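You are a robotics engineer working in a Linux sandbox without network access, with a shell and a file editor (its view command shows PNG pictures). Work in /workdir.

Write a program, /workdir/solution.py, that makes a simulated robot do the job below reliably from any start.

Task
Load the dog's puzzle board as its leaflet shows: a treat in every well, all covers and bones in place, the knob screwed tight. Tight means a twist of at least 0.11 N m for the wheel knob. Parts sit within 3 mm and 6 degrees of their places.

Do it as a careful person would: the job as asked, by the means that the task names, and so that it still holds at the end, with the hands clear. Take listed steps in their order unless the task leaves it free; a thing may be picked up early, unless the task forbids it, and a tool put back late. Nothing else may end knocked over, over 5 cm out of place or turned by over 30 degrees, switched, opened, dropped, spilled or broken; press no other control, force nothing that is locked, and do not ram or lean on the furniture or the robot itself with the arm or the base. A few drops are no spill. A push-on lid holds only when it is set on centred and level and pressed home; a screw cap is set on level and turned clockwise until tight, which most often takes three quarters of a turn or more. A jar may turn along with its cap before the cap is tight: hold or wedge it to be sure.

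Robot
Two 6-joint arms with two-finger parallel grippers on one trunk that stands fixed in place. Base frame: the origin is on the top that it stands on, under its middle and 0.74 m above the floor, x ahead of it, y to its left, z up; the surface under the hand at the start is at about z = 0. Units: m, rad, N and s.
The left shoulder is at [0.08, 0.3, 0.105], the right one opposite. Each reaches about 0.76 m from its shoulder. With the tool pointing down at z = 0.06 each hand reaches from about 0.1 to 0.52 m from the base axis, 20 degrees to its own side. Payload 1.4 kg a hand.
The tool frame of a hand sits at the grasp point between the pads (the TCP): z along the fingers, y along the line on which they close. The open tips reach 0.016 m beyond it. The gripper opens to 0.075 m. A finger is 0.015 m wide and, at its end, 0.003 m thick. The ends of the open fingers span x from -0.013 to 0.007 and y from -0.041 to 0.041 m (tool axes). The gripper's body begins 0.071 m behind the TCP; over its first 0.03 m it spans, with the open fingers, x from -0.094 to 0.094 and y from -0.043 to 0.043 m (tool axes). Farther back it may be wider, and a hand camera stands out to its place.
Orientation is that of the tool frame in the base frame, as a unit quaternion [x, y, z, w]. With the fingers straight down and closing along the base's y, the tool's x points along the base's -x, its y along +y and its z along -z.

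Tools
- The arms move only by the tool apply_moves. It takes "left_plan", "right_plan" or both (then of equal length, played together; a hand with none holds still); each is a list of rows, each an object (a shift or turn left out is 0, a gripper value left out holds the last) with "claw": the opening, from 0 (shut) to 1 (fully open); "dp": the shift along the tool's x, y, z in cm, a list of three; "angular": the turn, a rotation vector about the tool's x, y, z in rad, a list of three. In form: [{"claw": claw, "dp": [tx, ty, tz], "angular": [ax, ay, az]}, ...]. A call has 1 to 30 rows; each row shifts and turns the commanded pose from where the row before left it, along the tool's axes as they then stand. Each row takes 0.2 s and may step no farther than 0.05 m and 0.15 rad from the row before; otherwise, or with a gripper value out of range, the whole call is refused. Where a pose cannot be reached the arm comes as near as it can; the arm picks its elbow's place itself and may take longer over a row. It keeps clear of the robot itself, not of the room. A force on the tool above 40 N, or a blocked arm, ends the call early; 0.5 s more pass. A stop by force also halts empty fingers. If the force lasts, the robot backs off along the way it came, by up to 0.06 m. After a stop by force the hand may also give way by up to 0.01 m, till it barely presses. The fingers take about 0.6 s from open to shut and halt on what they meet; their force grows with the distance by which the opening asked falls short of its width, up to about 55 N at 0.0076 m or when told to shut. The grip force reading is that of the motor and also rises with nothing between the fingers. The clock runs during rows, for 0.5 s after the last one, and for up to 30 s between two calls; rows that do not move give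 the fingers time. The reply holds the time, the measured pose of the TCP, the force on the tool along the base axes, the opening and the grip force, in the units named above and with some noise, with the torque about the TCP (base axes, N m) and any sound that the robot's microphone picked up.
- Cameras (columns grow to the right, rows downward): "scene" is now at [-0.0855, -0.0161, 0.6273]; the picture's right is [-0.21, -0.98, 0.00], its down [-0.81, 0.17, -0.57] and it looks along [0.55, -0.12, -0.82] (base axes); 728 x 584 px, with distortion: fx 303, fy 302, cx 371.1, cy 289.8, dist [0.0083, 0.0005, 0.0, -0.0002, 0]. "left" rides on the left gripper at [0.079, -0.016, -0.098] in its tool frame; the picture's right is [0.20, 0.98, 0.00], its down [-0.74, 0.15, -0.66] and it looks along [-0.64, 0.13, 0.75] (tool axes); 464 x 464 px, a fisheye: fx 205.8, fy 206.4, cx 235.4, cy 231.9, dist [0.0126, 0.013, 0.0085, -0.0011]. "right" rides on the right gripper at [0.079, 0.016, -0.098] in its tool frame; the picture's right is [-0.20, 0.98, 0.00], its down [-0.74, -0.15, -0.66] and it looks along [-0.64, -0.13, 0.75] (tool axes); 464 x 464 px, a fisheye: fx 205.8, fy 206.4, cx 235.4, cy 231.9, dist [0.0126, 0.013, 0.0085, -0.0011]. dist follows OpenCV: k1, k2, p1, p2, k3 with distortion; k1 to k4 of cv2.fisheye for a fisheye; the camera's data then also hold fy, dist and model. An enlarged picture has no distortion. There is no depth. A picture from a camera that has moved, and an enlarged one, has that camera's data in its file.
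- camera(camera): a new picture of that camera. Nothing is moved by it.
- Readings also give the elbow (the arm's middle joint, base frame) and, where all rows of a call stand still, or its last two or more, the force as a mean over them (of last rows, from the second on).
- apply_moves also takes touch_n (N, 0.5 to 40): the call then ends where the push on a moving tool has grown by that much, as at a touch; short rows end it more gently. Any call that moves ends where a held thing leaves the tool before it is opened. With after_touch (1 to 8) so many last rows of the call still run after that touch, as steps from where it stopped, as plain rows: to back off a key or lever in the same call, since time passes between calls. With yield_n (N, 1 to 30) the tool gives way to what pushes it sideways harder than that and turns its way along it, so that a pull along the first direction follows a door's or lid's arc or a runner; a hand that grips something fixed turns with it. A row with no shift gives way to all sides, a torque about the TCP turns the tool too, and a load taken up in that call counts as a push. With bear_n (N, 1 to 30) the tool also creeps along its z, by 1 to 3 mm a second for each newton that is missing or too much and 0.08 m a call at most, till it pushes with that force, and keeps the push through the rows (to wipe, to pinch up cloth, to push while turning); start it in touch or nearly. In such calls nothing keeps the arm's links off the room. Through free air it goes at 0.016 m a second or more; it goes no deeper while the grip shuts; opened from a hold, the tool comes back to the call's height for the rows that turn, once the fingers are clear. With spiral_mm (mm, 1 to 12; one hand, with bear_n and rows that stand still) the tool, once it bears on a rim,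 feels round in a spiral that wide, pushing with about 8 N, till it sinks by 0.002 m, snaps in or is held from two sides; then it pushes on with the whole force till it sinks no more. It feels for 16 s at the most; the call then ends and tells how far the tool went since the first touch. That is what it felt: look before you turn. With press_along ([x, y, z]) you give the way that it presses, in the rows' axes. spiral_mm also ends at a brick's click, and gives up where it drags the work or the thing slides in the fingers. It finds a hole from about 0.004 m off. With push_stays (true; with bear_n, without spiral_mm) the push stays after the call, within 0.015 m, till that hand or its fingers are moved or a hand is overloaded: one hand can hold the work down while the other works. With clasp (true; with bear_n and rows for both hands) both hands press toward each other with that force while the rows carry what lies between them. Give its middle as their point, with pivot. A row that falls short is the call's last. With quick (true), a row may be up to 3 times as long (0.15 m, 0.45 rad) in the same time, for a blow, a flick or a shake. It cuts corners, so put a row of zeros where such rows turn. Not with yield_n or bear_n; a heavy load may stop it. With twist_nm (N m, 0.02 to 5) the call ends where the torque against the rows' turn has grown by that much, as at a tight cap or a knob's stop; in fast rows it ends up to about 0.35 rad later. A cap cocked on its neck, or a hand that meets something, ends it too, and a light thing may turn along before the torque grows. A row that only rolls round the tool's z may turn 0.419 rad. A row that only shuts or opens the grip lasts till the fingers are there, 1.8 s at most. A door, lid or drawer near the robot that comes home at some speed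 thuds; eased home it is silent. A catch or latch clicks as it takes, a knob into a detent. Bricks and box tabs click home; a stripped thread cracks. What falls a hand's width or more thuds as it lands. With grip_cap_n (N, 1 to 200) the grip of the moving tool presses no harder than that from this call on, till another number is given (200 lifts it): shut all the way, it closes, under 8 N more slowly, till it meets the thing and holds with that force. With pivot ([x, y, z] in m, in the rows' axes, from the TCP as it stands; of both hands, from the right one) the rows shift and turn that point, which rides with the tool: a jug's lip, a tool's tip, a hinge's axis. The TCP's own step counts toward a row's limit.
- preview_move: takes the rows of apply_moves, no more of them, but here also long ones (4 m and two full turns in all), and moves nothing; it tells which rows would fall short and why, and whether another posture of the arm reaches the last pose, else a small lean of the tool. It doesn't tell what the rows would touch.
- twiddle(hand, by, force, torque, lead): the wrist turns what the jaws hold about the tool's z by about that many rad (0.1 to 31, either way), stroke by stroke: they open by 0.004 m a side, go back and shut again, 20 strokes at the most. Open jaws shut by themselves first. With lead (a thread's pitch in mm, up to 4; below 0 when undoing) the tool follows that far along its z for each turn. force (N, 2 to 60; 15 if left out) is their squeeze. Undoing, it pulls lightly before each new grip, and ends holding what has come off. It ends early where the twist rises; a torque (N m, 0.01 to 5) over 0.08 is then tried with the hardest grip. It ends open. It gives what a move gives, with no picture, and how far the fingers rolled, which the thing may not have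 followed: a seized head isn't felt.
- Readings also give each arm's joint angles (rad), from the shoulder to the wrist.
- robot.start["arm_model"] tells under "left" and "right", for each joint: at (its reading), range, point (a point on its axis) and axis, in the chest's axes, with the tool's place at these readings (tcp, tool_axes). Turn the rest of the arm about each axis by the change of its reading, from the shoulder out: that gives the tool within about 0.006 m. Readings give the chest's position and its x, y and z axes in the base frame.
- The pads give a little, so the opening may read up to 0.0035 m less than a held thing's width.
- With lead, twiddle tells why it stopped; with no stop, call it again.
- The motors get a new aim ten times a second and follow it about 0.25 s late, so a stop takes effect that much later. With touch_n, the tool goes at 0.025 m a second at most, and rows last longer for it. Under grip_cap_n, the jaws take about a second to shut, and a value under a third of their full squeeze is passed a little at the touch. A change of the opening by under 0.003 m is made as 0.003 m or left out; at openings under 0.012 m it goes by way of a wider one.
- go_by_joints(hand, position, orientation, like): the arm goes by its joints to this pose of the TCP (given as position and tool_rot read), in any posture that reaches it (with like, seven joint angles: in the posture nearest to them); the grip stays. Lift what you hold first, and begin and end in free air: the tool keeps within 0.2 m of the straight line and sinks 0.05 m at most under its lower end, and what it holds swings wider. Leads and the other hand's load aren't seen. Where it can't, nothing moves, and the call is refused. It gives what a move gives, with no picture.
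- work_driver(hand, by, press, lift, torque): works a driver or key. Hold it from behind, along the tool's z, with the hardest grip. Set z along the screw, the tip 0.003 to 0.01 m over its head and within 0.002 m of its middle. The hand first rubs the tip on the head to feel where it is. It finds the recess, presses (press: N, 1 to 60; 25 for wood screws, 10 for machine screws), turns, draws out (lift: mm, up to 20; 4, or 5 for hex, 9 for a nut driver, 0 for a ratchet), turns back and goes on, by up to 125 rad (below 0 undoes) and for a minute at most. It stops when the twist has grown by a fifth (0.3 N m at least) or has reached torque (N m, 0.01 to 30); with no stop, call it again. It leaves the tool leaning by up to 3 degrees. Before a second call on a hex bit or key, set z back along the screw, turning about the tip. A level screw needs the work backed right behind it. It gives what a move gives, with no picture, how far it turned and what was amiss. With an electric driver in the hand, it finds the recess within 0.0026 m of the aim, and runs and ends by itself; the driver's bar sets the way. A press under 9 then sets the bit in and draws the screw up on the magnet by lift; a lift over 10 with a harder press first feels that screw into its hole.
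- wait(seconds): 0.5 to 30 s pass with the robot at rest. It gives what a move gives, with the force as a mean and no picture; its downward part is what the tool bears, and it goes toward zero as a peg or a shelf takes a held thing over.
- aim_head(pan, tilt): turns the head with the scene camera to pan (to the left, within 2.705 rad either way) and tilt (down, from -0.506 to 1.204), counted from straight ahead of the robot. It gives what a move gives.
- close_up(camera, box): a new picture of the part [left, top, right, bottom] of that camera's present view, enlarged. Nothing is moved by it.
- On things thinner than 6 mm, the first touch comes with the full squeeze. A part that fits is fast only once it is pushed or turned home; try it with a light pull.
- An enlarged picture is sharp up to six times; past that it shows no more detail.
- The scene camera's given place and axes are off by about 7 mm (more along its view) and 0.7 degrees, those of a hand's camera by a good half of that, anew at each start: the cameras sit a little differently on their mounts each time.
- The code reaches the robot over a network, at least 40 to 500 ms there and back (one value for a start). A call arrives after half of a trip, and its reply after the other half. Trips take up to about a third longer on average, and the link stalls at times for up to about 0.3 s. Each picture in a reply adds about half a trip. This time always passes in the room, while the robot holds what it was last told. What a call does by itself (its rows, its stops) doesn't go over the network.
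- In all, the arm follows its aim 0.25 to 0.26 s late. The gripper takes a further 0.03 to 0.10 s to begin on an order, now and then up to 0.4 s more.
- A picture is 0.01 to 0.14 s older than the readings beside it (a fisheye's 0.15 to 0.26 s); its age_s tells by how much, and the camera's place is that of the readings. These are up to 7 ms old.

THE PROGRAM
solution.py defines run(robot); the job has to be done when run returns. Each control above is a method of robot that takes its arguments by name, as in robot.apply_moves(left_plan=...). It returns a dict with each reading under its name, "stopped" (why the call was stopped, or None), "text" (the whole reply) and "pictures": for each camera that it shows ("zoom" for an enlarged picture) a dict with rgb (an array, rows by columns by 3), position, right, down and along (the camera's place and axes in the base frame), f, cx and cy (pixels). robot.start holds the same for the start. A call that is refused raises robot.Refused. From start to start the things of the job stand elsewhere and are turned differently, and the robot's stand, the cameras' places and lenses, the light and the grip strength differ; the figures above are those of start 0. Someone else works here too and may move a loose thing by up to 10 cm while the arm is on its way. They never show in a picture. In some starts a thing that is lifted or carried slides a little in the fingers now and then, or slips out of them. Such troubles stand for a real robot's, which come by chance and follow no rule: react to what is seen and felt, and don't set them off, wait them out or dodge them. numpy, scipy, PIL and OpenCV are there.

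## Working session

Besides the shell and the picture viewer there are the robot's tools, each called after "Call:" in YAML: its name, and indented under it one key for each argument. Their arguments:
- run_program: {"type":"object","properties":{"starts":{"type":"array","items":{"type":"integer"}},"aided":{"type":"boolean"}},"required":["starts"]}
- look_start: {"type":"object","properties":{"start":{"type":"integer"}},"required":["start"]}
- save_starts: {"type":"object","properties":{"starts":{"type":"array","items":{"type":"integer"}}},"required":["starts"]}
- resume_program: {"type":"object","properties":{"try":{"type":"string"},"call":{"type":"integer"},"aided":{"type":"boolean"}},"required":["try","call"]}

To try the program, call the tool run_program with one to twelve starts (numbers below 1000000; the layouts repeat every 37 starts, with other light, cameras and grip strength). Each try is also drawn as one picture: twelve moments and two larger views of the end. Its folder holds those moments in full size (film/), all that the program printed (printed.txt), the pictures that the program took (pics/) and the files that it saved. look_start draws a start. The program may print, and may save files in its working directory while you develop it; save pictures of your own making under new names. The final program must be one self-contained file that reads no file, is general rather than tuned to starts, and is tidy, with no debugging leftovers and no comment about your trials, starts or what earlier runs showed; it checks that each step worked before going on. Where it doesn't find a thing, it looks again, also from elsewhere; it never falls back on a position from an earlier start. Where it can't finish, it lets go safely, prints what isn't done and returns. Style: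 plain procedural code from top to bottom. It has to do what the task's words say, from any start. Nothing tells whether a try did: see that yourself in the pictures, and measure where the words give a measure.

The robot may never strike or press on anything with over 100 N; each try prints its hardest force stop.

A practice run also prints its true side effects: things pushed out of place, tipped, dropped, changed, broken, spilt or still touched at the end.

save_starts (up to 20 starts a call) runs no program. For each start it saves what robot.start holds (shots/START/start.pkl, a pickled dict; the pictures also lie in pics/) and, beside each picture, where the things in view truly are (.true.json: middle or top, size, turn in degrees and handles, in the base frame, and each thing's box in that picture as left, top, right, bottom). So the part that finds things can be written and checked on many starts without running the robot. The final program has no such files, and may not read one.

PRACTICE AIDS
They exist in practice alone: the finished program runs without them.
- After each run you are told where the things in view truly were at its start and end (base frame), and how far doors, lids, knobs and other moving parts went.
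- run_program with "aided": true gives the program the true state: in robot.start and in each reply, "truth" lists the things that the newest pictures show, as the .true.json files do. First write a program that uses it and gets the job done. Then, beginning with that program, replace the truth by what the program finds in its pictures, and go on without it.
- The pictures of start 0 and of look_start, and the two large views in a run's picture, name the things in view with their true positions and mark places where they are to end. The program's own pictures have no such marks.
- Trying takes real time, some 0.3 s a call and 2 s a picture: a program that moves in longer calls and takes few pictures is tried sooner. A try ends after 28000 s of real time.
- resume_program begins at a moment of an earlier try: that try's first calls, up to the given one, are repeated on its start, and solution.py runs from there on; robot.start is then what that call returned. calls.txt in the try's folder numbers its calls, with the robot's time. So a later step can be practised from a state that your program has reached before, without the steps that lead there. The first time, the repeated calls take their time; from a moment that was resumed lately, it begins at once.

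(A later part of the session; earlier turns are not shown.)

```bash
cd /workdir && cat src/b_vision.py
```

```text
# ---------------------------------------------------------------- pictures

def develop(raw, gains, camera_pose, fingers=()):
    """A picture with its colour cast taken out, its hue and saturation, its camera's pose, and where fingers show."""
    pic = {key: raw[key] for key in ('f', 'fy', 'cx', 'cy', 'dist', 'model') if key in raw}
    if 'dist' in raw:
        pic['cx'], pic['cy'] = raw['cx'] - 0.5, raw['cy'] - 0.45
    rgb = raw['rgb'].astype(np.float32) * np.float32(gains)
    soft = cv2.GaussianBlur(rgb, (0, 0), 1.0) + 1
    red, green, blue = np.moveaxis(soft, 2, 0)
    value = soft.max(2)
    pic.update(rgb=cv2.GaussianBlur(rgb, (0, 0), 0.6), soft=soft, value=value, pose=camera_pose,
               hue=(green - blue) / np.maximum(red - blue, 2), sat=1 - soft.min(2) / value,
               warm=(red > green) & (red > blue))
    pic['finger'] = (((pic['sat'] < 0.33) & (value < 85)) | (value < 22)) & (shadow(pic, fingers) > 0)
    pic['near_fingers'] = fingers  #DBG
    pic['raw'] = raw  #DBG
    pic['gains'] = gains  #DBG
    return pic


def given_pose(raw):
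    axes = Rotation.from_matrix(np.c_[raw['right'], raw['down'], raw['along']]).as_matrix()
    return pose(axes, raw['position'])


def project(pic, points):
    """The pixels of points that are given in the camera's frame."""
    x, y, z = points[..., 0], points[..., 1], points[..., 2]
    if pic.get('model') == 'fisheye':
        r = np.hypot(x, y) + 1e-12
        angle = np.arctan2(r, z)
        scale = angle * np.polyval([*pic['dist'][::-1], 1], angle * angle) / r
    else:
        scale = 1 / np.maximum(z, 1e-3)
        if 'dist' in pic:
            r2 = np.minimum((x * x + y * y) * scale * scale, 9)
            scale = scale * (1 + r2 * (pic['dist'][0] + r2 * pic['dist'][1]))
    return np.stack([pic['f'] * x * scale + pic['cx'], pic.get('fy', pic['f']) * y * scale + pic['cy']], -1)


def pixels(pic, points):
    """The pixels of points that are given in the base frame."""
    return project(pic, apply(inv(pic['pose']), points))


def on_level(pic, point, z):
    """Where the line of sight through a point meets the level plane at height z."""
    eye = pic['pose'][:3, 3]
    return eye + (point - eye) * (z - eye[2]) / (point[2] - eye[2])


def in_view(pic, uv, margin=3):
    rows, columns = pic['value'].shape
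    u, v = uv[..., 0], uv[..., 1]
    seen = (u > margin) & (u < columns - 1 - margin) & (v > margin) & (v < rows - 1 - margin)
    if pic.get('model') == 'fisheye':
        seen &= np.hypot(u - columns / 2, v - rows / 2) < columns / 2 - 5 - margin
    return seen


def sample(image, uv):
    flat = uv.reshape(uv.shape[0], -1, 2).astype(np.float32)
    values = cv2.remap(np.asarray(image, np.float32), flat[..., 0], flat[..., 1], cv2.INTER_LINEAR,
                       borderMode=cv2.BORDER_REPLICATE)
    return values.reshape(uv.shape[:-1] + image.shape[2:])


def sort_of(kind):
    """What a part is, however it lies."""
    return kind.split()[0]


def colour(pic, kind):
    """How much each pixel has the colour of a kind of thing, from 0 to 1."""
    kind = sort_of(kind)
    if kind not in pic:
        red, green, blue = np.moveaxis(pic['soft'], 2, 0)
        hue, sat, warm, value = pic['hue'], pic['sat'], pic['warm'], pic['value']
        if kind == 'wheel':
            match = ramp(green / np.maximum(red, blue), 1.02, 1.25) * ramp(blue / red, 0.6, 0.85) * ramp(value, 15, 25)
        elif kind == 'slider':
            match = ramp(blue / red, 1.15, 1.6) * ramp(blue / green, 1.05, 1.25)
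        elif kind == 'knob':
            match = warm * ramp(hue, 0.2, 0.12) * ramp(sat, 0.35, 0.48)
        elif kind == 'cup':
            match = warm * ramp(hue, 0.2, 0.27) * ramp(sat, 0.66, 0.76) * ramp(value, 40, 65)
        elif kind == 'treat':
            match = warm * ramp(hue, 0.1, 0.17) * ramp(hue, 0.38, 0.31) * ramp(sat, 0.35, 0.48) * ramp(sat, 0.9, 0.82)
        elif kind == 'bone':
            match = ramp(sat, 0.36, 0.2) * ramp(value, 70, 100)
        elif kind == 'table':
            match = warm * ramp(hue, 0.2, 0.26) * ramp(sat, 0.3, 0.4) * ramp(sat, 0.85, 0.78) * ramp(value, 35, 50)
        elif kind == 'board':
            match = warm * ramp(hue, 0.45, 0.52) * ramp(sat, 0.2, 0.3) * ramp(value, 60, 90)
        else:
            match = warm * ramp(hue, 0.2, 0.27) * ramp(hue, 0.85, 0.75) * ramp(sat, 0.2, 0.3)
        pic[kind] = match.astype(np.float32)
    return pic[kind]


def outline_colour(pic, kind):
    """An image that falls at a part's outline, also where its side mirrors what lies next to it."""
    if sort_of(kind) == 'knob':
        return colour(pic, kind) - colour(pic, 'wheel')
    if sort_of(kind) == 'slider':
        shaded = ramp(pic['soft'][..., 2] / pic['soft'][..., 0], 0.7, 0.95) * ramp(pic['value'], 110, 80)
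        return np.maximum(colour(pic, kind), shaded)
    return colour(pic, kind)


def cast_gains(raw):
    """The gains that give the wooden top, which fills most of the picture, its known colour."""
    rgb = cv2.GaussianBlur(raw['rgb'].astype(np.float32), (0, 0), 2).reshape(-1, 3) + 1
    ratios = rgb[:, 1:] / rgb[:, :1]
    wood = (rgb[:, 0] > 70) & (ratios[:, 0] > 0.5) & (ratios[:, 0] < 0.8) & (ratios[:, 1] > 0.28) & (ratios[:, 1] < 0.63)
    wood &= ratios[:, 0] - ratios[:, 1] < 0.53 * (1 - ratios[:, 1])
    if wood.sum() < 2000:
        return np.ones(3)
    return np.r_[1, np.array([0.655, 0.435]) / np.median(ratios[wood], 0)]


# ---------------------------------------------------------------- edge fitting

def slope_of(pic, T, points, normals):
    """The pixels of the points and how they move along their normals with each twist of T."""
    uv = project(pic, apply(T, points))
    steps = np.concatenate([np.broadcast_to(np.eye(3)[:, None], (3, len(points), 3)),
                            np.cross(np.eye(3)[:, None], points[None])])
    moved = project(pic, apply(T, points + 1e-5 * steps))
    return uv, ((moved - uv) * normals).sum(2).T / 1e-5


def across(uv, normals, reach):
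    """Sampling places on short lines across an edge, half a pixel apart, and their offsets."""
    offsets = np.arange(-reach - 3, reach + 3.01, 0.5)
    along = np.c_[normals[:, 1], -normals[:, 0]]
    return offsets, (uv[:, None, None] + offsets[None, :, None, None] * normals[:, None, None]
                     + np.array([-1.2, 0, 1.2])[None, None, :, None] * along[:, None, None])


def strongest(offsets, contrast, weight, reach, least):
    """On each line the offset of the best contrast peak, and whether there is one."""
    middle = offsets[5:-5]
    peak = (contrast >= np.roll(contrast, 1, 1)) & (contrast >= np.roll(contrast, -1, 1))
    score = contrast * weight * peak * np.exp(-0.35 * (middle / reach) ** 2)
    k = score[:, 1:-1].argmax(1) + 1
    i = np.arange(len(k))
    a, b, c = contrast[i, k - 1], contrast[i, k], contrast[i, k + 1]
    fine = np.clip(0.5 * (a - c) / np.minimum(a - 2 * b + c, -1e-6), -1, 1)
    return middle[k] + 0.5 * fine, score[i, k] > least


def align(pics, edges, T, prior, spread, pivot, reaches):
    """Moves the pose T (thing in camera) until the thing's edges lie on those of the pictures.

    The thing is believed to be at prior, within spread along and about the axes of pivot.
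    Gives the pose, the number of edge points that fit, and the number that should show."""
    fitting = wanted = 0
    for reach in reaches:
        found = [(pic, *edges(pic, T, reach)) for pic in pics]
        wanted = sum(item[4] for item in found)
        found = [item for item in found if len(item[1])]
        fitting = 0
        for _ in range(3 if found else 0):
            rows, gaps = [], []
            for pic, points, seen, normals, _ in found:
                uv, J = slope_of(pic, T @ pivot, apply(inv(pivot), points), normals)
                rows.append(J)
                gaps.append(((seen - uv) * normals).sum(1))
            J, gap = np.vstack(rows), np.concatenate(gaps)
            weight = 1 / (1 + (gap / max(0.25 * reach, 0.5)) ** 2) / max(0.7, 0.3 * reach) ** 2
            drift = untwist(inv(prior @ pivot) @ T @ pivot)
            step = np.linalg.solve(J.T @ (J * weight[:, None]) + np.diag(spread ** -2.0),
                                   J.T @ (weight * gap) - drift / spread ** 2)
            T = T @ pivot @ twist(step) @ inv(pivot)
            fitting = int((abs(gap) < max(0.5 * reach, 0.8)).sum())
    return twist(untwist(T)), fitting, wanted


# ---------------------------------------------------------------- the board in a picture

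def relief(xy, margin=0.0):
    """The board's height over its top at places in its frame; what is high counts as wider by margin."""
    y = xy[..., 1]
    aside = np.minimum(abs(xy[..., 0] - TRACKS[0]), abs(xy[..., 0] - TRACKS[1]))
    height = np.where((abs(xy) < BOARD_HALF + np.expand_dims(margin, -1)).all(-1), 0.0, -BOARD_TOP)
    height[(aside < 21.1 * MM - margin) & (abs(y + 2 * MM) < 52 * MM - margin)] = -RECESS
    for seat in SEATS:
        height[distance(xy, seat) < 22.8 * MM - margin] = -RECESS
    for well, depth in WELLS:
        height[distance(xy, well) < WELL_RADIUS - margin] = -depth
    height[(abs(aside - 21 * MM) < 5.2 * MM + margin) & (abs(y - 28 * MM) < 28 * MM + margin)] = RAIL_TOP
    height[distance(xy, POST) < 4 * MM + margin] = POST_TOP
    return height


def behind_board(eye, points):
    """Which points the board hides from the eye; both are given in its frame."""
    hidden = np.zeros(len(points), bool)
    for level in (-RECESS, 0.0, RAIL_TOP):
        share = (level - points[:, 2]) / (eye[2] - points[:, 2])
        crossing = points[:, :2] + share[:, None] * (eye[:2] - points[:, :2])
        hidden |= (points[:, 2] < level - 0.2 * MM) & (relief(crossing, 0.7 * MM) >= level)
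    return hidden


def board_model():
    """Points on the board's edges and the level directions to their brighter sides."""
    points, normals = [], []

    def circle(centre, z, radius, count):
        points.extend(ring(radius * MM, z, centre, count))
        normals.extend(ring(1, count=count))

    def line(a, b, z, normal, count):
        t = np.linspace(0.07, 0.93, count)[:, None]
        points.extend(np.c_[np.array(a) * (1 - t) + np.array(b) * t, np.full(count, z)] * MM)
        normals.extend([(*normal, 0)] * count)

    for s in (-1, 1):
        line((-180, 85 * s), (180, 85 * s), 0, (0, -s), 70)
        line((165 * s, -92), (165 * s, 92), 0, (-s, 0), 36)
    for well in WHEEL_WELLS:
        circle(well, 0, 15, 32)
    for seat in SEATS:
        circle(seat, 0, 22.8, 48)
        circle(seat, -RECESS, 15, 32)
    for well in SLIDER_WELLS:
        x = well[0] / MM
        circle(well, -RECESS, 15, 32)
        line((x - 21, -54.1), (x + 21, -54.1), 0, (0, -1), 14)
        line((x - 13, 50), (x + 13, 50), 0, (0, 1), 8)
        for s in (-1, 1):
            line((x + 21.1 * s, -54), (x + 21.1 * s, -4), 0, (s, 0), 16)
            line((x + 15.8 * s, 0), (x + 15.8 * s, 56), 3.4, (-s, 0), 12)
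            line((x + 26.2 * s, 0), (x + 26.2 * s, 56), 3.4, (s, 0), 12)
            line((x + 17 * s, -0.2), (x + 25 * s, -0.2), 3.4, (0, -1), 3)
            line((x + 17 * s, 56.1), (x + 25 * s, 56.1), 3.4, (0, 1), 3)
    return np.array(points), np.array(normals, float)


BOARD_POINTS, BOARD_NORMALS = board_model()


def board_outline(pic, T):
    """The board's edge points that its own shape does not hide, with their pixels and normals."""
    eye = inv(T)[:3, 3]
    hidden = behind_board(eye, BOARD_POINTS)
    hidden |= (BOARD_POINTS[:, 2] > 0) & (((eye - BOARD_POINTS) * BOARD_NORMALS).sum(1) > 0)
    uv = project(pic, apply(T, BOARD_POINTS))
    shown = ~hidden & (apply(T, BOARD_POINTS)[:, 2] > 0.02) & in_view(pic, uv)
    points, outward, uv = BOARD_POINTS[shown], BOARD_NORMALS[shown], uv[shown]
    along = project(pic, apply(T, points + 1e-4 * np.cross(outward, [0, 0, 1]))) - uv
    normals = np.c_[along[:, 1], -along[:, 0]] / (np.hypot(*along.T)[:, None] + 1e-12)
    normals *= np.sign(((project(pic, apply(T, points + 1e-4 * outward)) - uv) * normals).sum(1))[:, None]
    return points, uv, normals


def board_edges(pic, T, reach):
    """Looks for the board's edges within reach pixels of where the pose T puts them."""
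    points, uv, normals = board_outline(pic, T)
    if len(points):
        bare = sample(colour(pic, 'wood') * pic.get('uncovered', 1), uv[:, None])[:, 0] > 0.5
        points, uv, normals = points[bare], uv[bare], normals[bare]
    if not len(points):
        return points, uv, normals, 0
    offsets, places = across(uv, normals, reach)
    light = sample(pic['rgb'], places).mean(2) @ np.float32([0.3, 0.7, 0])
    wood = sample(colour(pic, 'wood'), places[:, :, 1])
    rise = light[:, 7:-3] - light[:, 3:-7]
    weight = wood[:, 10:] * wood[:, :-10] / (light[:, 7:-3] + light[:, 3:-7] + 10)
    offset, good = strongest(offsets, rise, weight, reach, 0.028)
    seen = uv + (offset + 0.2)[:, None] * normals
    return points[good], seen[good], normals[good], len(points)


def board_guesses(pic, T, turn, step):
    """The few best poses of the board among those that differ from T by a turn of the camera."""
    points, _, normals = board_outline(pic, T)
    if len(points) < 30:
        return []
    light = cv2.GaussianBlur(np.log(pic['rgb'] @ np.float32([0.3, 0.7, 0]) + 10), (0, 0), 2.2)
    wood = cv2.erode(colour(pic, 'wood') * pic.get('uncovered', 1), np.ones((7, 7)))
    slopes = np.dstack([cv2.Sobel(light, cv2.CV_32F, 1, 0) * wood, cv2.Sobel(light, cv2.CV_32F, 0, 1) * wood])
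    angles = np.arange(-turn, turn + 1e-6, step)
    turns = box(angles, angles, angles[::2])
    turned = np.einsum('kij,nj->kni', Rotation.from_rotvec(turns).as_matrix(), apply(T, points[::2]))
    scores = np.clip((sample(slopes, project(pic, turned)) * normals[::2]).sum(2), -0.3, 0.3).sum(1)
    best = []
    for k in np.argsort(-scores)[:60]:
        if all(np.linalg.norm(turns[k] - other) > 2.5 * step for other in best):
            best.append(turns[k])
    return [twist(np.r_[0, 0, 0, t]) @ T for t in best[:4]]


def from_above(pic, image, z, cell, xs=MAP_X, ys=MAP_Y):
    """An image laid on the level plane at height z, 0 where out of view, and the cells' places."""
    x, y = np.meshgrid(np.arange(*xs, cell), np.arange(*ys, cell), indexing='ij')
    uv = pixels(pic, np.dstack([x, y, np.full(x.shape, z)]))
    return sample(image, uv) * in_view(pic, uv, 1), np.dstack([x, y])


def spot_slab(pic, evidence, half, z):
    """The pose, up to a half turn, of the rectangle at height z that stands out best in an image."""
    cell = 5 * MM
    top, places = from_above(pic, evidence, z, cell)
    grid = np.dstack(np.meshgrid(*[np.arange(-42, 43) * cell] * 2, indexing='ij'))
    best = (-np.inf, None)
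    for yaw in np.arange(0, 180, 3) * DEG:
        beyond = (abs(grid @ rz(yaw)[:2, :2]) - half).max(2)
        inside, around = beyond < 0, (beyond > 0) & (beyond < 0.02)
        score = cv2.filter2D(top, -1, np.float32(inside / inside.sum() - around / around.sum()),
                             borderType=cv2.BORDER_CONSTANT)
        k = np.unravel_index(score.argmax(), score.shape)
        if score[k] > best[0]:
            best = (score[k], upright(places[k], z, yaw))
    return best[1]


def shadow(pic, solids):
    """An image that is 1 where convex solids, given as points in the base frame, show."""
    image = np.zeros(pic['value'].shape, np.float32)
    for points in solids:
        seen = apply(inv(pic['pose']), points)
        if seen[:, 2].min() > 0.02:
            cv2.fillConvexPoly(image, cv2.convexHull(np.int32(np.round(project(pic, seen)))), 1.0)
    return cv2.dilate(image, np.ones((5, 5)))


# ---------------------------------------------------------------- parts in a picture

def turned_solid(*profile, centre=(0, 0)):
    return np.vstack([ring(r * MM, z * MM, np.array(centre) * MM) for r, z in profile])


def bevelled_plate(x, y, z):
    return np.vstack([box((-x, x), (1 - y, y - 1), (1, z - 1)), box((1 - x, x - 1), (-y, y), (1, z - 1)),
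                      box((1 - x, x - 1), (1 - y, y - 1), (0, z))]) * MM


# Each part as a union of convex solids; of the wheel only its bright upper face counts.
SOLIDS = {
    'treat': [turned_solid((10.4, 0), (10.85, 1.5), (10.85, 9.7), (8.5, 12))],
    'wheel': [turned_solid((62, 5.7))],
    'knob': [turned_solid((15.9, 0), (15.9, 13), (13, 18.5), (6, 20.6))],
    'cup': [turned_solid((22.1, 0), (22.1, 7.1), (18.15, 35.1), (13.5, 41))],
    'slider': [bevelled_plate(20, 22.9, 5.6), turned_solid((7.9, 5), (7.9, 23), (6.2, 27))],
    'bone': [turned_solid((10.1, 0), (10.5, 1), (10.5, 19.9), (8.6, 22), centre=(x, y))
             for x in (-9, 9) for y in (-15.2, 15.2)] + [box((-8.7, 8.7), (-15, 15), (0, 20.5)) * MM],
}
WHEEL_HUB = turned_solid((14, 6), (14, 23))

# Outlines within a part: the wheel's hole and the dark dot on a cup.
HOLES = {'wheel': ring(14 * MM, 5.7 * MM, (0, -38 * MM)), 'cup': ring(2.4 * MM, 40.4 * MM)}

# What an edge of a glossy part counts for where a highlight hides its colour.
GLOSS = 0.1


def add_falls():
    """Lists each way of lying fallen as a kind of its own, whose frame lies on the table under the pinch."""
    for kind, (turn, tip, pinch, width) in FALLS.items():
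        R = ry(tip * DEG) @ rz(turn * DEG)
        lie = pose(R, -R @ pinch * MM)
        points = apply(lie, np.vstack(SOLIDS[sort_of(kind)]))
        lie = raised(lie, -points[:, 2].min())
        SOLIDS[kind] = [apply(lie, solid) for solid in SOLIDS[sort_of(kind)]]
        PARTS[kind] = dict(PARTS[sort_of(kind)], radius=distance(points, (0, 0)).max(), height=np.ptp(points[:, 2]), lie=lie,
                           width=width * MM, tip=-points[:, 2].min() - 6 * MM, period=0 if tip == 180 else 2 * np.pi)


add_falls()


def flatten(T, points):
    seen = apply(T, points)
    return seen[:, :2] / np.maximum(seen[:, 2:], 0.01)


def within(corners, spots, margin):
    """Which spots lie inside a convex polygon whose corners run as those of cv2.convexHull do."""
    sides = np.roll(corners, -1, 0) - corners
    sides /= np.hypot(*sides.T)[:, None] + 1e-12
    toward = spots[:, None] - corners[None]
    return (sides[:, 0] * toward[..., 1] - sides[:, 1] * toward[..., 0]).min(1) > margin


def part_outline(pic, kind, T):
    """Points on a part's silhouette at the pose T, their pixels and their outward normals."""
    def hull(solid):
        return solid[cv2.convexHull(np.float32(flatten(T, solid)), returnPoints=False)[:, 0]]

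    def walk(corners):
        closed = np.vstack([corners, corners[:1]])
        lengths = np.r_[0, np.cumsum(np.hypot(*np.diff(flatten(T, closed), axis=0).T))]
        at = np.arange(0, lengths[-1], PARTS[kind]['radius'] / 22 / np.linalg.norm(T[:3, 3]))
        k = np.searchsorted(lengths, at, 'right') - 1
        sides = closed[k + 1] - closed[k]
        return closed[k] + sides * ((at - lengths[k]) / (lengths[k + 1] - lengths[k]))[:, None], sides

    if apply(T, np.vstack(SOLIDS[kind]))[:, 2].min() < 0.02:
        return np.zeros((0, 3)), np.zeros((0, 2)), np.zeros((0, 2))
    hulls = [hull(solid) for solid in SOLIDS[kind]]
    pieces = []
    for corners in hulls:
        points, sides = walk(corners)
        for other in hulls:
            if other is not corners:
                keep = ~within(flatten(T, other), flatten(T, points), -0.002)
                points, sides = points[keep], sides[keep]
        pieces.append((points, sides))
    if kind in HOLES and inv(T)[2, 3] > PARTS[kind]['height'] + 0.3 * np.linalg.norm(T[:3, 3]):
        points, sides = walk(hull(HOLES[kind]))
        keep = ~within(flatten(T, hull(WHEEL_HUB)), flatten(T, points), -0.002) | (kind != 'wheel')
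        pieces.append((points[keep], -sides[keep]))
    points, sides = (np.vstack(part) for part in zip(*pieces))
    uv = project(pic, apply(T, points))
    along = project(pic, apply(T, points + 0.01 * sides)) - uv
    normals = np.c_[along[:, 1], -along[:, 0]] / (np.hypot(*along.T)[:, None] + 1e-12)
    if 'board_pose' in pic:
        camera = inv(pic['board_pose']) @ pic['pose']
        keep = ~behind_board(camera[:3, 3], apply(camera @ T, points))
        keep |= sample(colour(pic, kind), (uv + normals)[:, None])[:, 0] > 0.7
        points, uv, normals = points[keep], uv[keep], normals[keep]
    return points, uv, normals


def part_edges(pic, kind, T, reach):
    """Looks for a part's silhouette within reach pixels of where the pose T puts it."""
    points, uv, normals = part_outline(pic, kind, T)
    shown = in_view(pic, uv)
    if shown.any():
        shown &= sample(pic['finger'], uv[:, None] + np.array([-2, 0, 3])[:, None] * normals[:, None]).max(1) < 0.5
    points, uv, normals = points[shown], uv[shown], normals[shown]
    if not len(points):
        return points, uv, normals, 0
    offsets, places = across(uv, normals, reach)
    rgb = sample(pic['rgb'], places).mean(2)
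    contrast = np.linalg.norm(rgb[:, 7:-3] - rgb[:, 3:-7], axis=2)
    own = sample(outline_colour(pic, kind), places[:, :, 1])
    finger = sample(pic['finger'], places[:, :, 1])
    if sort_of(kind) == 'bone':
        sat = sample(pic['sat'], places).mean(2)
        weight = ramp(sat[:, 10:] - sat[:, :-10], 0.02, 0.1) * ramp(sat[:, :-10], 0.5, 0.4) * ramp(sat[:, 10:], 0.3, 0.42)
    else:
        weight = np.maximum(own[:, :-10] - own[:, 10:], 0)
    if sort_of(kind) in ('cup', 'knob'):
        weight = np.maximum(weight, GLOSS)
    weight = weight * (1 - finger[:, 10:]) * (1 - finger[:, :-10])
    offset, good = strongest(offsets, contrast, weight, reach, 2.5)
    return points[good], (uv + offset[:, None] * normals)[good], normals[good], len(points)


def hole_turn(pic, T):
    """The turn that brings the hole of the wheel at T (in the camera) to where the picture shows it."""
    middle = HOLES['wheel'].mean(0)
    turns = np.array([upright((0, 0), 0, yaw) for yaw in np.arange(0, 360, 1.5) * DEG])
    score = 0
    for size, weight in ((0.5, 0.4), (0.85, 0.6), (1.15, -0.6)):
        uv = project(pic, spread_out(T @ turns, middle + size * (HOLES['wheel'] - middle)))
        score = score + weight * (sample((1 - colour(pic, 'wheel')) * ~pic['finger'], uv) * in_view(pic, uv)).mean(1)
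    return turns[score.argmax() if score.max() > max(0.35, score[0] + 0.08) else 0]


def fit_part(pic, kind, guesses, spread, pivot=np.eye(4), slack=6 * MM):
    """A part's pose in the base frame and the share of its outline that fits.

    Of the guessed poses, each shifted in the picture by up to slack, the best is refined."""
    guesses = [inv(pic['pose']) @ guess for guess in guesses]
    per_m = pic['f'] / np.linalg.norm(guesses[0][:3, 3])
    step = max(1.0, min(slack, PARTS[kind]['radius']) / 8 * per_m)
    steps = np.arange(-slack * per_m, slack * per_m + 1e-6, step)
    shifts = box(steps, steps, [0])[:, :2]
    own = cv2.GaussianBlur(colour(pic, kind), (0, 0), 0.6 * step)
    free = cv2.erode(np.float32(~pic['finger']), np.ones((5, 5)))
    best, T, prior = -np.inf, guesses[0], guesses[0]
    for guess in guesses:
        points, uv, normals = part_outline(pic, kind, guess)
        if len(points) < 8:
            continue
        inner, outer = (uv[None, ::2] + shifts[:, None] + side * 1.5 * step * normals[::2] for side in (-1, 1))
        scores = ((sample(own, inner) - sample(own, outer)) * sample(free, outer) * in_view(pic, outer)).mean(1)
        if scores.max() > best:
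            du, dv = shifts[scores.argmax()] / pic['f']
            best, prior = scores.max(), guess
            T = pose(guess[:3, :3], apply(twist([0, 0, 0, -dv, du, 0]), guess[:3, 3]))

    def edges(pic, T, reach):
        return part_edges(pic, kind, T, reach)

    reaches = [max(2.0, k * step) for k in (3, 2, 1.3)] + [1.6 + 1.5 * PARTS[kind]['rough'] * per_m] * 2
    T, fitting, wanted = align([pic], edges, T, prior, spread, pivot, reaches)
    if kind == 'wheel':
        turn = hole_turn(pic, T)
        T, fitting, wanted = align([pic], edges, T @ turn, prior @ turn, spread, inv(turn) @ pivot, reaches[2:])
    whole = len(part_outline(pic, kind, T)[0])
    return pic['pose'] @ T, fitting / max(wanted, 0.4 * whole, 20)


def fit_standing(pic, kind, xy, z):
    """The pose of a part that stands level near xy on a surface at height z, and how well it fits.

    Only a bevel tells a bone's top from its underside, so a fallen one is tried both ways round."""
    shape = PARTS[kind]
    spread = np.array([0.03, 0.03, 1.5 * MM, 0.3 * DEG, 0.3 * DEG, 15 * DEG if shape['period'] else 1e-3])
    guesses = [upright(xy, z, yaw) for yaw in np.arange(0, shape['period'] or 0.1, 12 * DEG)]
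    T, _ = fit_part(pic, kind, guesses, spread, slack=max(8 * MM, 0.5 * shape['height']))
    ways = [upright(on_level(pic, T[:3, 3], z), z, yaw_of(T) + turn) for turn in (0, np.pi)]
    return max((fit_part(pic, kind, [way], spread, slack=2 * MM) for way in ways[:2 if 'bone on' in kind else 1]),
               key=lambda found: found[1])


def fit_askew(pic, kind, guesses, T, fit):
    """Tries guessed poses, leaning every way, against a pose T and its fit. Gives the clearly better pair."""
    shape = PARTS[kind]
    leans = [np.eye(4)] + [twist([0, 0, 9 * DEG * shape['radius'], *axis]) for axis in ring(9 * DEG, count=6)]
    spread = np.array([0.02, 0.02, 5 * MM, 8 * DEG, 8 * DEG, 15 * DEG if shape['period'] else 1e-3])
    best = (T, fit)
    for lean in leans if fit < 0.85 else []:
        other = fit_part(pic, kind, [guess @ lean for guess in guesses], spread, slack=8 * MM)
        if other[1] > max(best[1], fit + 0.15, CLOSE_FIT):
            best = other
    return best


def covers(pic, kind, T, neighbours):
    """Whether a kind's colour fills the outline of such a part at the pose T and ends there.

    neighbours: the solids of the parts around it, which are left out of account."""
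    per_m = pic['f'] / np.linalg.norm(T[:3, 3] - pic['pose'][:3, 3])
    outside = (ndimage.distance_transform_edt(shadow(pic, [apply(T, solid) for solid in SOLIDS[kind]]) == 0)) / per_m
    free = (shadow(pic, [aside + solid for solid in neighbours for aside in ring(2 * MM, count=4)]) == 0) & ~pic['finger']
    own = (colour(pic, kind) > 0.5) & free
    spill = own & (outside > max(1.5 * MM - 2 / per_m, 0)) & (outside < 4 * MM)
    return (own & (outside == 0)).sum() > 0.45 * (free & (outside == 0)).sum() and spill.sum() < 3 * (MM * per_m) ** 2


def spot_parts(pic, kind, z, xs=MAP_X, ys=MAP_Y):
    """Scores and places of blobs with the colour and size of a part that stands at height z."""
    part = PARTS[kind]
    cell = max(2 * MM, part['radius'] / 10)
    level = z + part['height'] * {'wheel': 0.2, 'slider': 0.25, 'bone': 0.9}.get(kind, 0.5)
    top, places = from_above(pic, colour(pic, kind), level, cell, xs, ys)
    r = np.hypot(*np.meshgrid(*[np.arange(-21, 22) * cell / part['radius']] * 2))
    core, rim = r < 0.8, (r > 1.35) & (r < 1.9)
    score = cv2.filter2D(top, -1, np.float32(core / core.sum() - 1.3 * rim / rim.sum()))
    score = cv2.GaussianBlur(score, (0, 0), 1.0)
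    peaks = (score > 0.2) & (score == ndimage.maximum_filter(score, int(2.4 * part['radius'] / cell) | 1))
    return list(zip(score[peaks], places[peaks]))
```

```bash
cd /workdir && cat src/c_motion.py
```

```text
# ---------------------------------------------------------------- what is in the way

def finger(side, opening):
    """Points on a finger in the tool's frame."""
    return np.array([(x, side * (opening / MM / 2 + y), z) for z, x_from, x_to, thick in FINGER
                     for x in np.linspace(x_from, x_to, 4) for y in (0, thick)]) * MM


def hand_points(hand, opening):
    """Points on the hand in the tool's frame, and the extra room that each has to stand for."""
    fingers = np.vstack([finger(side, opening) for side in (-1, 1)])
    body = np.vstack([box(np.linspace(-94, 10, 6), np.linspace(-43, 43, 5), [-71]), box([-94], (-43, 43), [-105]),
                      box((40, 62, 79, 95), np.array([-17, 0, 17]) - 16 * SIDE[hand], (-76, -115)),
                      box((-84, -4), (-40, 40), (-166, -240))]) * MM
    return np.vstack([fingers, body]), np.r_[np.zeros(len(fingers)), np.full(len(body), 12 * MM)]


def envelope(kind, T, margin):
    """Points round a part at the pose T."""
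    shape = PARTS[kind]
    return apply(T, np.vstack([ring(shape['radius'] + margin, z, count=12) for z in (0, shape['height'])]))


def ground(S, xy, margin=0.0):
    """The height of table, tray and board at places in the base frame."""
    height = np.maximum(BOARD_TOP + relief(local(S['board'], xy), margin), 0)
    beyond = (abs(local(S['tray'], xy)) - TRAY_HALF).max(-1) - margin
    return np.maximum(height, np.where(beyond > 0, 0, np.where(beyond > -12 * MM - 2 * margin, TRAY_RIM, TRAY_FLOOR)))


def skyline(S, xy, margin, skip=None):
    """The height of all known things but the part skip, each taken as wider by margin."""
    height = ground(S, xy, margin)
    for part in S['parts']:
        if part is not skip:
            shape = PARTS[part['kind']]
            T = part['pose']
            off = distance(xy, T[:2, 3]) - margin
            steps = [(shape['radius'], shape['height'])]
            if part['kind'] in ('wheel', 'slider'):
                steps = [(shape['radius'], 9 * MM), (shape['width'] / 2, shape['height'])]
            for radius, top in steps:
                height = np.where(off < radius, np.maximum(height, T[2, 3] + top), height)
    return height


def intrusion(S, hand, points):
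    """For each set of points, how deep it reaches over other people's things or into the robot's own room."""
    xy, z = points[..., :2], points[..., 2]
    cells = (xy - [MAP_X[0], MAP_Y[0]]) / MAP_CELL
    strange = sample(S['clutter'], cells[..., ::-1]) + 15 * MM
    other = FOOT['left' if hand == 'right' else 'right']
    parked = 0.075 - np.hypot(np.maximum(xy[..., 0] - np.where(z > 0.3, 0.28, other[0]), 0), xy[..., 1] - other[1])
    own = 0.065 - distance(xy, FOOT[hand])
    mast = 0.05 - np.hypot(xy[..., 0] - 0.01 + 0.2 * z, xy[..., 1])
    return np.maximum(np.max([strange, 3 * parked, 3 * own, 3 * mast], 0).max(-1), 0)


def wall_gap(S, hand, q, points):
    """For each posture, with its points on the hand, how far hand and elbow stay from the table's two ends."""
    elbow = 0.02 + 0.264 * np.sin(q[:, 1]) - 0.06 * np.maximum(np.cos(q[:, 1] + q[:, 2]), 0) - 0.045
    corners = FOOT[hand][1] + (elbow * np.sin(q[:, 0]))[:, None] + np.cos(q[:, :1]) * [-0.045, 0.045]
    y = np.hstack([corners, points[..., 1]])
    return np.minimum(y - S['walls'][0], S['walls'][1] - y).min(1)


def body_gap(hand, q):
    """For each set of joint readings, how far the hand stays from the arm's foot, the upper arm and the mast."""
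    upper, fore, wrist = (Rotation.from_euler('ZY', np.c_[q[:, 0], pitch]) for pitch in np.cumsum(q[:, 1:4], 1).T)
    outward = np.c_[np.cos(q[:, 0]), np.sin(q[:, 0]), np.zeros(len(q))]
    shoulder = FOOT[hand] + 0.02 * outward
    elbow = shoulder + upper.apply([0, 0, 0.264])
    centre = elbow + fore.apply([-0.06, 0, 0.245]) + wrist.apply([0, 0, 0.074])
    axes = (wrist * Rotation.from_euler('XZ', q[:, 4:])).as_matrix()
    balls = centre[:, None] + (HAND_BALLS[:, :3] * MM + WRIST_TO_TCP) @ np.swapaxes(axes, 1, 2)
    rods = [(FOOT[hand] - [0.032, 0, 0.105], FOOT[hand] - [0, 0, 0.038] - 0.068 * outward, 0.107),
            (shoulder, elbow, 0.036), (np.array([0.035, 0, 0]), np.array([-0.175, 0, 0.5]), 0.022)]
    gaps = []
    for a, b, radius in rods:
        toward, along = balls - a[..., None, :], (b - a)[..., None, :]
        share = np.clip((toward * along).sum(-1) / (along * along).sum(-1), 0, 1)
        gaps.append(np.linalg.norm(toward - share[..., None] * along, axis=-1) - radius - HAND_BALLS[:, 3] * MM)
    return np.min(gaps, (0, 2))


def strain(S, hand, tools, opening, rise, skip=None, caution=1.0):
    """How awkward each of many tool poses is, with a lift by rise; inf where it can't be had.

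    Poses like those at which the hand has failed before count as more awkward."""
    offsets = S['errors'][hand][:6]
    q = backward(hand, tools)
    room = np.minimum(joint_room(q - offsets), joint_room(backward(hand, raised(tools, rise)) - offsets))
    able = room > 0.06 * caution
    cost = np.where(able, 8 * np.maximum(0.2 - room, 0), np.inf)
    if able.any():
        points, extra = hand_points(hand, opening)
        points = spread_out(tools[able], points)
        for margin, price in ((1.5 * MM * caution, 5), (4 * MM, 0.7), (9 * MM, 0.5)):
            gap = (points[..., 2] - skyline(S, points[..., :2], margin + extra, skip) - extra / 2).min(1)
            cost[able] += price * np.clip((2 * MM - gap) / (2 * MM), 0, 1 if price < 1 else 5)
            if price > 1 and caution == 1:
                cost[able] += np.where(gap < 0.5 * MM, np.inf, 0)
        depth = intrusion(S, hand, points)
        gap = wall_gap(S, hand, q[able], points)
        cost[able] += np.where((depth > 0.06) | (gap < 8 * MM * caution), np.inf, depth / (6 * MM) + 3 * ramp(gap, 0.03, 0))
        cost[able] += 16 * ramp(body_gap(hand, q[able] - offsets), 22 * MM, -18 * MM) ** 2
    for T in S['shunned'][hand]:
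        unlike = np.sum((tools - T)[:, :3] ** 2 * [8, 8, 8, 1600], (1, 2))
        cost += 5 * np.exp(-unlike)
    return cost


# ---------------------------------------------------------------- moving an arm

def order(S, control, **arguments):
    """Gives the robot an order and keeps its readings. Tells whether it ran to its end."""
    S['now'] = getattr(S['robot'], control)(**arguments)
    if S['now']['stopped']: log('   STOPPED', control, S['now']['time_s'], S['now']['stopped'])  #DBG
    if 'sound' in S['now']['text'] or 'heard' in S['now']['text']: log('   TEXT', [l for l in S['now']['text'].split('\n') if 'sound' in l or 'heard' in l])  #DBG
    S['calls'] = S.get('calls', 0) + 1  #DBG
    return not S['now']['stopped']


def reading(S, hand):
    return pose(Rotation.from_quat(S['now'][hand + '_tool_rot']).as_matrix(), S['now'][hand + '_position'])


def joints_now(S, hand):
    return backward(hand, reading(S, hand))


def tool_now(S, hand):
    return true_tool(hand, S['errors'][hand], joints_now(S, hand))


def jaws(S, hand, opening, force=200):
    """Opens or shuts the fingers and gives the width at which they stand."""
    rows = [{'claw': float(np.clip(opening / FULL_OPENING, 0, 1))}, {'dp': [0, 0, 0]}]
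    order(S, 'apply_moves', grip_cap_n=force, **{hand + '_plan': rows})
    return S['now'][hand + '_grip_width']


def follow(S, hand, path, opening=None, aim=None, **options):
    """Takes the arm through a list of joint readings, a row for each, and lets it come to rest.

    aim is the posture that the arm was last told to take, if something has kept it from there."""
    poses = [reading(S, hand) if aim is None else forward(hand, aim)] + [forward(hand, q) for q in path]
    rows = []
    for before, after in zip(poses, poses[1:]):
        step = untwist(inv(before) @ after)
        pieces = int(max(np.linalg.norm(step[:3]) / 0.048, np.linalg.norm(step[3:]) / 0.145)) + 1
        for k in range(pieces):
            turned = twist(step * k / pieces)[:3, :3]
            rows.append({'dp': (100 * step[:3] @ turned / pieces).tolist(), 'angular': (step[3:] / pieces).tolist()})
    rows += [{'dp': [0, 0, 0]}, {'dp': [0, 0, 0]}]
    if opening is not None:
        rows[0]['claw'] = float(min(opening / FULL_OPENING, 1))
    return all(order(S, 'apply_moves', **{hand + '_plan': rows[k:k + 30]}, **options) for k in range(0, len(rows), 30))


def lines(S, hand, corners, pace):
    """Joint readings, pace apart, that take the tool in straight lines through a list of poses."""
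    path = []
    for start, end in zip([tool_now(S, hand)] + corners, corners):
        step = untwist(inv(start) @ end)
        count = int(max(np.linalg.norm(step[:3]) / pace, np.linalg.norm(step[3:]) / 0.1)) + 1
        path += [joints_for(S, hand, start @ twist(step * (k + 1) / count)) for k in range(count)]
    return list(np.clip(path, JOINT_LOW, JOINT_HIGH))


def straight(S, hand, T, pace=10 * MM, **options):
    return follow(S, hand, lines(S, hand, [T], pace), **options)


def press(S, hand, corners, pace=2.5 * MM):
    """Aims the tool at poses that it may be kept from, then eases off where it has got to."""
    path = lines(S, hand, corners, pace)
    if follow(S, hand, path):
        log('      pressed', (tool_now(S, hand)[:3, 3] - corners[-1][:3, 3]) / MM, S['now'][hand + '_contact_force'])  #DBG
        follow(S, hand, [joints_now(S, hand)], aim=path[-1])


def settle(S, hand, T, within=0.7 * MM, tries=4):
    """Moves the tool to the pose T and takes out what the joints' friction leaves. Tells whether the way was free."""
    lead = np.zeros(3)
    for _ in range(tries):
        if not straight(S, hand, T):
            return False
        now = tool_now(S, hand)
        log('      settle', (now[:3, 3] - T[:3, 3]) / MM, untwist(inv(T) @ now)[3:] / DEG)  #DBG
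        if apart(now, T) < within and abs(now[2, 3] - T[2, 3]) < max(within, 1 * MM):
            break
        lead += T[:3, 3] - now[:3, 3]
        if np.linalg.norm(lead) > 11 * MM:
            log('   BLOCKED', lead / MM, S['now'][hand + '_contact_force'], body_gap(hand, joints_now(S, hand)[None]) / MM)  #DBG
            S['shunned'][hand].append(T)
            follow(S, hand, [joints_now(S, hand)], aim=joints_for(S, hand, shift(*lead) @ now))
            return False
    return True


def through(hand, corners):
    """Joint readings, a row apart, that lead gently from each of a list of postures to the next."""
    path = []
    for a, b in zip(corners, corners[1:]):
        poses = [forward(hand, q) for q in np.linspace(a, b, 5)]
        steps = np.array([untwist(inv(A) @ B) for A, B in zip(poses, poses[1:])])
        count = int(5 * max(np.linalg.norm(steps[:, :3], axis=1).max() / 0.045,
                            np.linalg.norm(steps[:, 3:], axis=1).max() / 0.14)) + 1
        t = np.arange(1, count + 1) / count
        path += [a + (b - a) * share for share in t - 0.04 * np.sin(2 * np.pi * t)]
    return path


def above(S, hand, T, height):
    """The joint readings that put the tool that high over the pose T, leaning outward where they must."""
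    T = raised(T, height)
    outward = np.arctan2(*(T[1::-1, 3] - FOOT[hand][1::-1]))
    postures = []
    for lean in np.arange(0, 40, 3) * DEG:
        R = rz(outward) @ ry(-lean) @ rz(-outward) @ T[:3, :3]
        postures.append(joints_for(S, hand, pose(R, T[:3, 3])))
        if joint_room(postures[-1]) > 0.03:
            break
    return np.clip(max(postures, key=joint_room), JOINT_LOW + 0.02, JOINT_HIGH - 0.02)


def lifted(S, hand, q, height):
    """The posture q with the tool brought up to at least that height."""
    T = true_tool(hand, S['errors'][hand], q)
    return q if T[2, 3] >= height else above(S, hand, T, height - T[2, 3])


def travel(S, hand, goal, opening=None):
    """Takes the arm to the joint readings goal, as low as is safe for the hand and what it holds."""
    if S['out'] not in (None, hand):
        park(S, S['out'])
    S['out'] = hand
    part = S['held']
    points, extra = hand_points(hand, opening or S['now'][hand + '_grip_width'])
    if part:
        rim = envelope(part['kind'], inv(part['grip']), 0)
        points, extra = np.vstack([points, rim]), np.r_[extra, np.full(len(rim), 10 * MM)]
    start = joints_now(S, hand)
    best = (np.inf, None)
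    for drawn_in in (0.0, 0.5, 1.0):
        for height in np.arange(0.06, 0.2, 0.015):
            a, b = lifted(S, hand, start, height), lifted(S, hand, goal, height)
            inner = [np.r_[q[0], q[1:4] + drawn_in * (DRAWN_IN - q[1:4]), q[4:]] for q in (a, b)]
            corners = [start]
            for q in (a, *inner, b, goal):
                if abs(q - corners[-1]).max() > 1e-6:
                    corners.append(q)
            postures = np.vstack([np.linspace(p, q, int(abs(q - p).max() / 0.08) + 2)
                                  for p, q in zip(corners, corners[1:] or corners)])
            swept = spread_out(np.array([true_tool(hand, S['errors'][hand], q, np.full(4, 1.0)) for q in postures]), points)
            gap = swept[..., 2] - np.maximum(skyline(S, swept[..., :2], 12 * MM + extra, part), PARTS['cup']['height'])
            shortfall = np.maximum(18 * MM - gap.min(1), 0) + intrusion(S, hand, swept)
            shortfall += 3 * np.maximum(20 * MM - wall_gap(S, hand, postures, swept), 0)
            shortfall += np.maximum(5 * MM - body_gap(hand, postures), 0)
            unavoidable = np.maximum(shortfall[0] - 5 * MM * np.arange(len(postures)),
                                     shortfall[-1] - 5 * MM * np.arange(len(postures))[::-1])
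            risk = np.maximum(shortfall - np.maximum(unavoidable, 0), 0).max()
            cost = risk + 0.02 * height + 0.004 * drawn_in
            if cost < best[0]:
                best = (cost, corners, risk, height, drawn_in)
            if risk == 0:
                break
        if best[2] == 0:
            break
    log('    travel', hand, 'risk', best[2] / MM, 'height', best[3], 'in', best[4])  #DBG
    done = follow(S, hand, through(hand, best[1]), opening)
    log('      miss', (reading(S, hand)[:3, 3] - forward(hand, goal)[:3, 3]) / MM, (joints_now(S, hand) - goal) / DEG)  #DBG
    return done


def park(S, hand):
    """Draws the arm up, out of the other arm's way and out of the head camera's view."""
    S['out'] = None
    for _ in range(3):
        start = joints_now(S, hand)
        if abs(start - PARKED).max() < 0.08:
            break
        follow(S, hand, through(hand, [start, lifted(S, hand, start, 0.14), np.r_[start[0], RAISED[1:]], RAISED, PARKED]))
```

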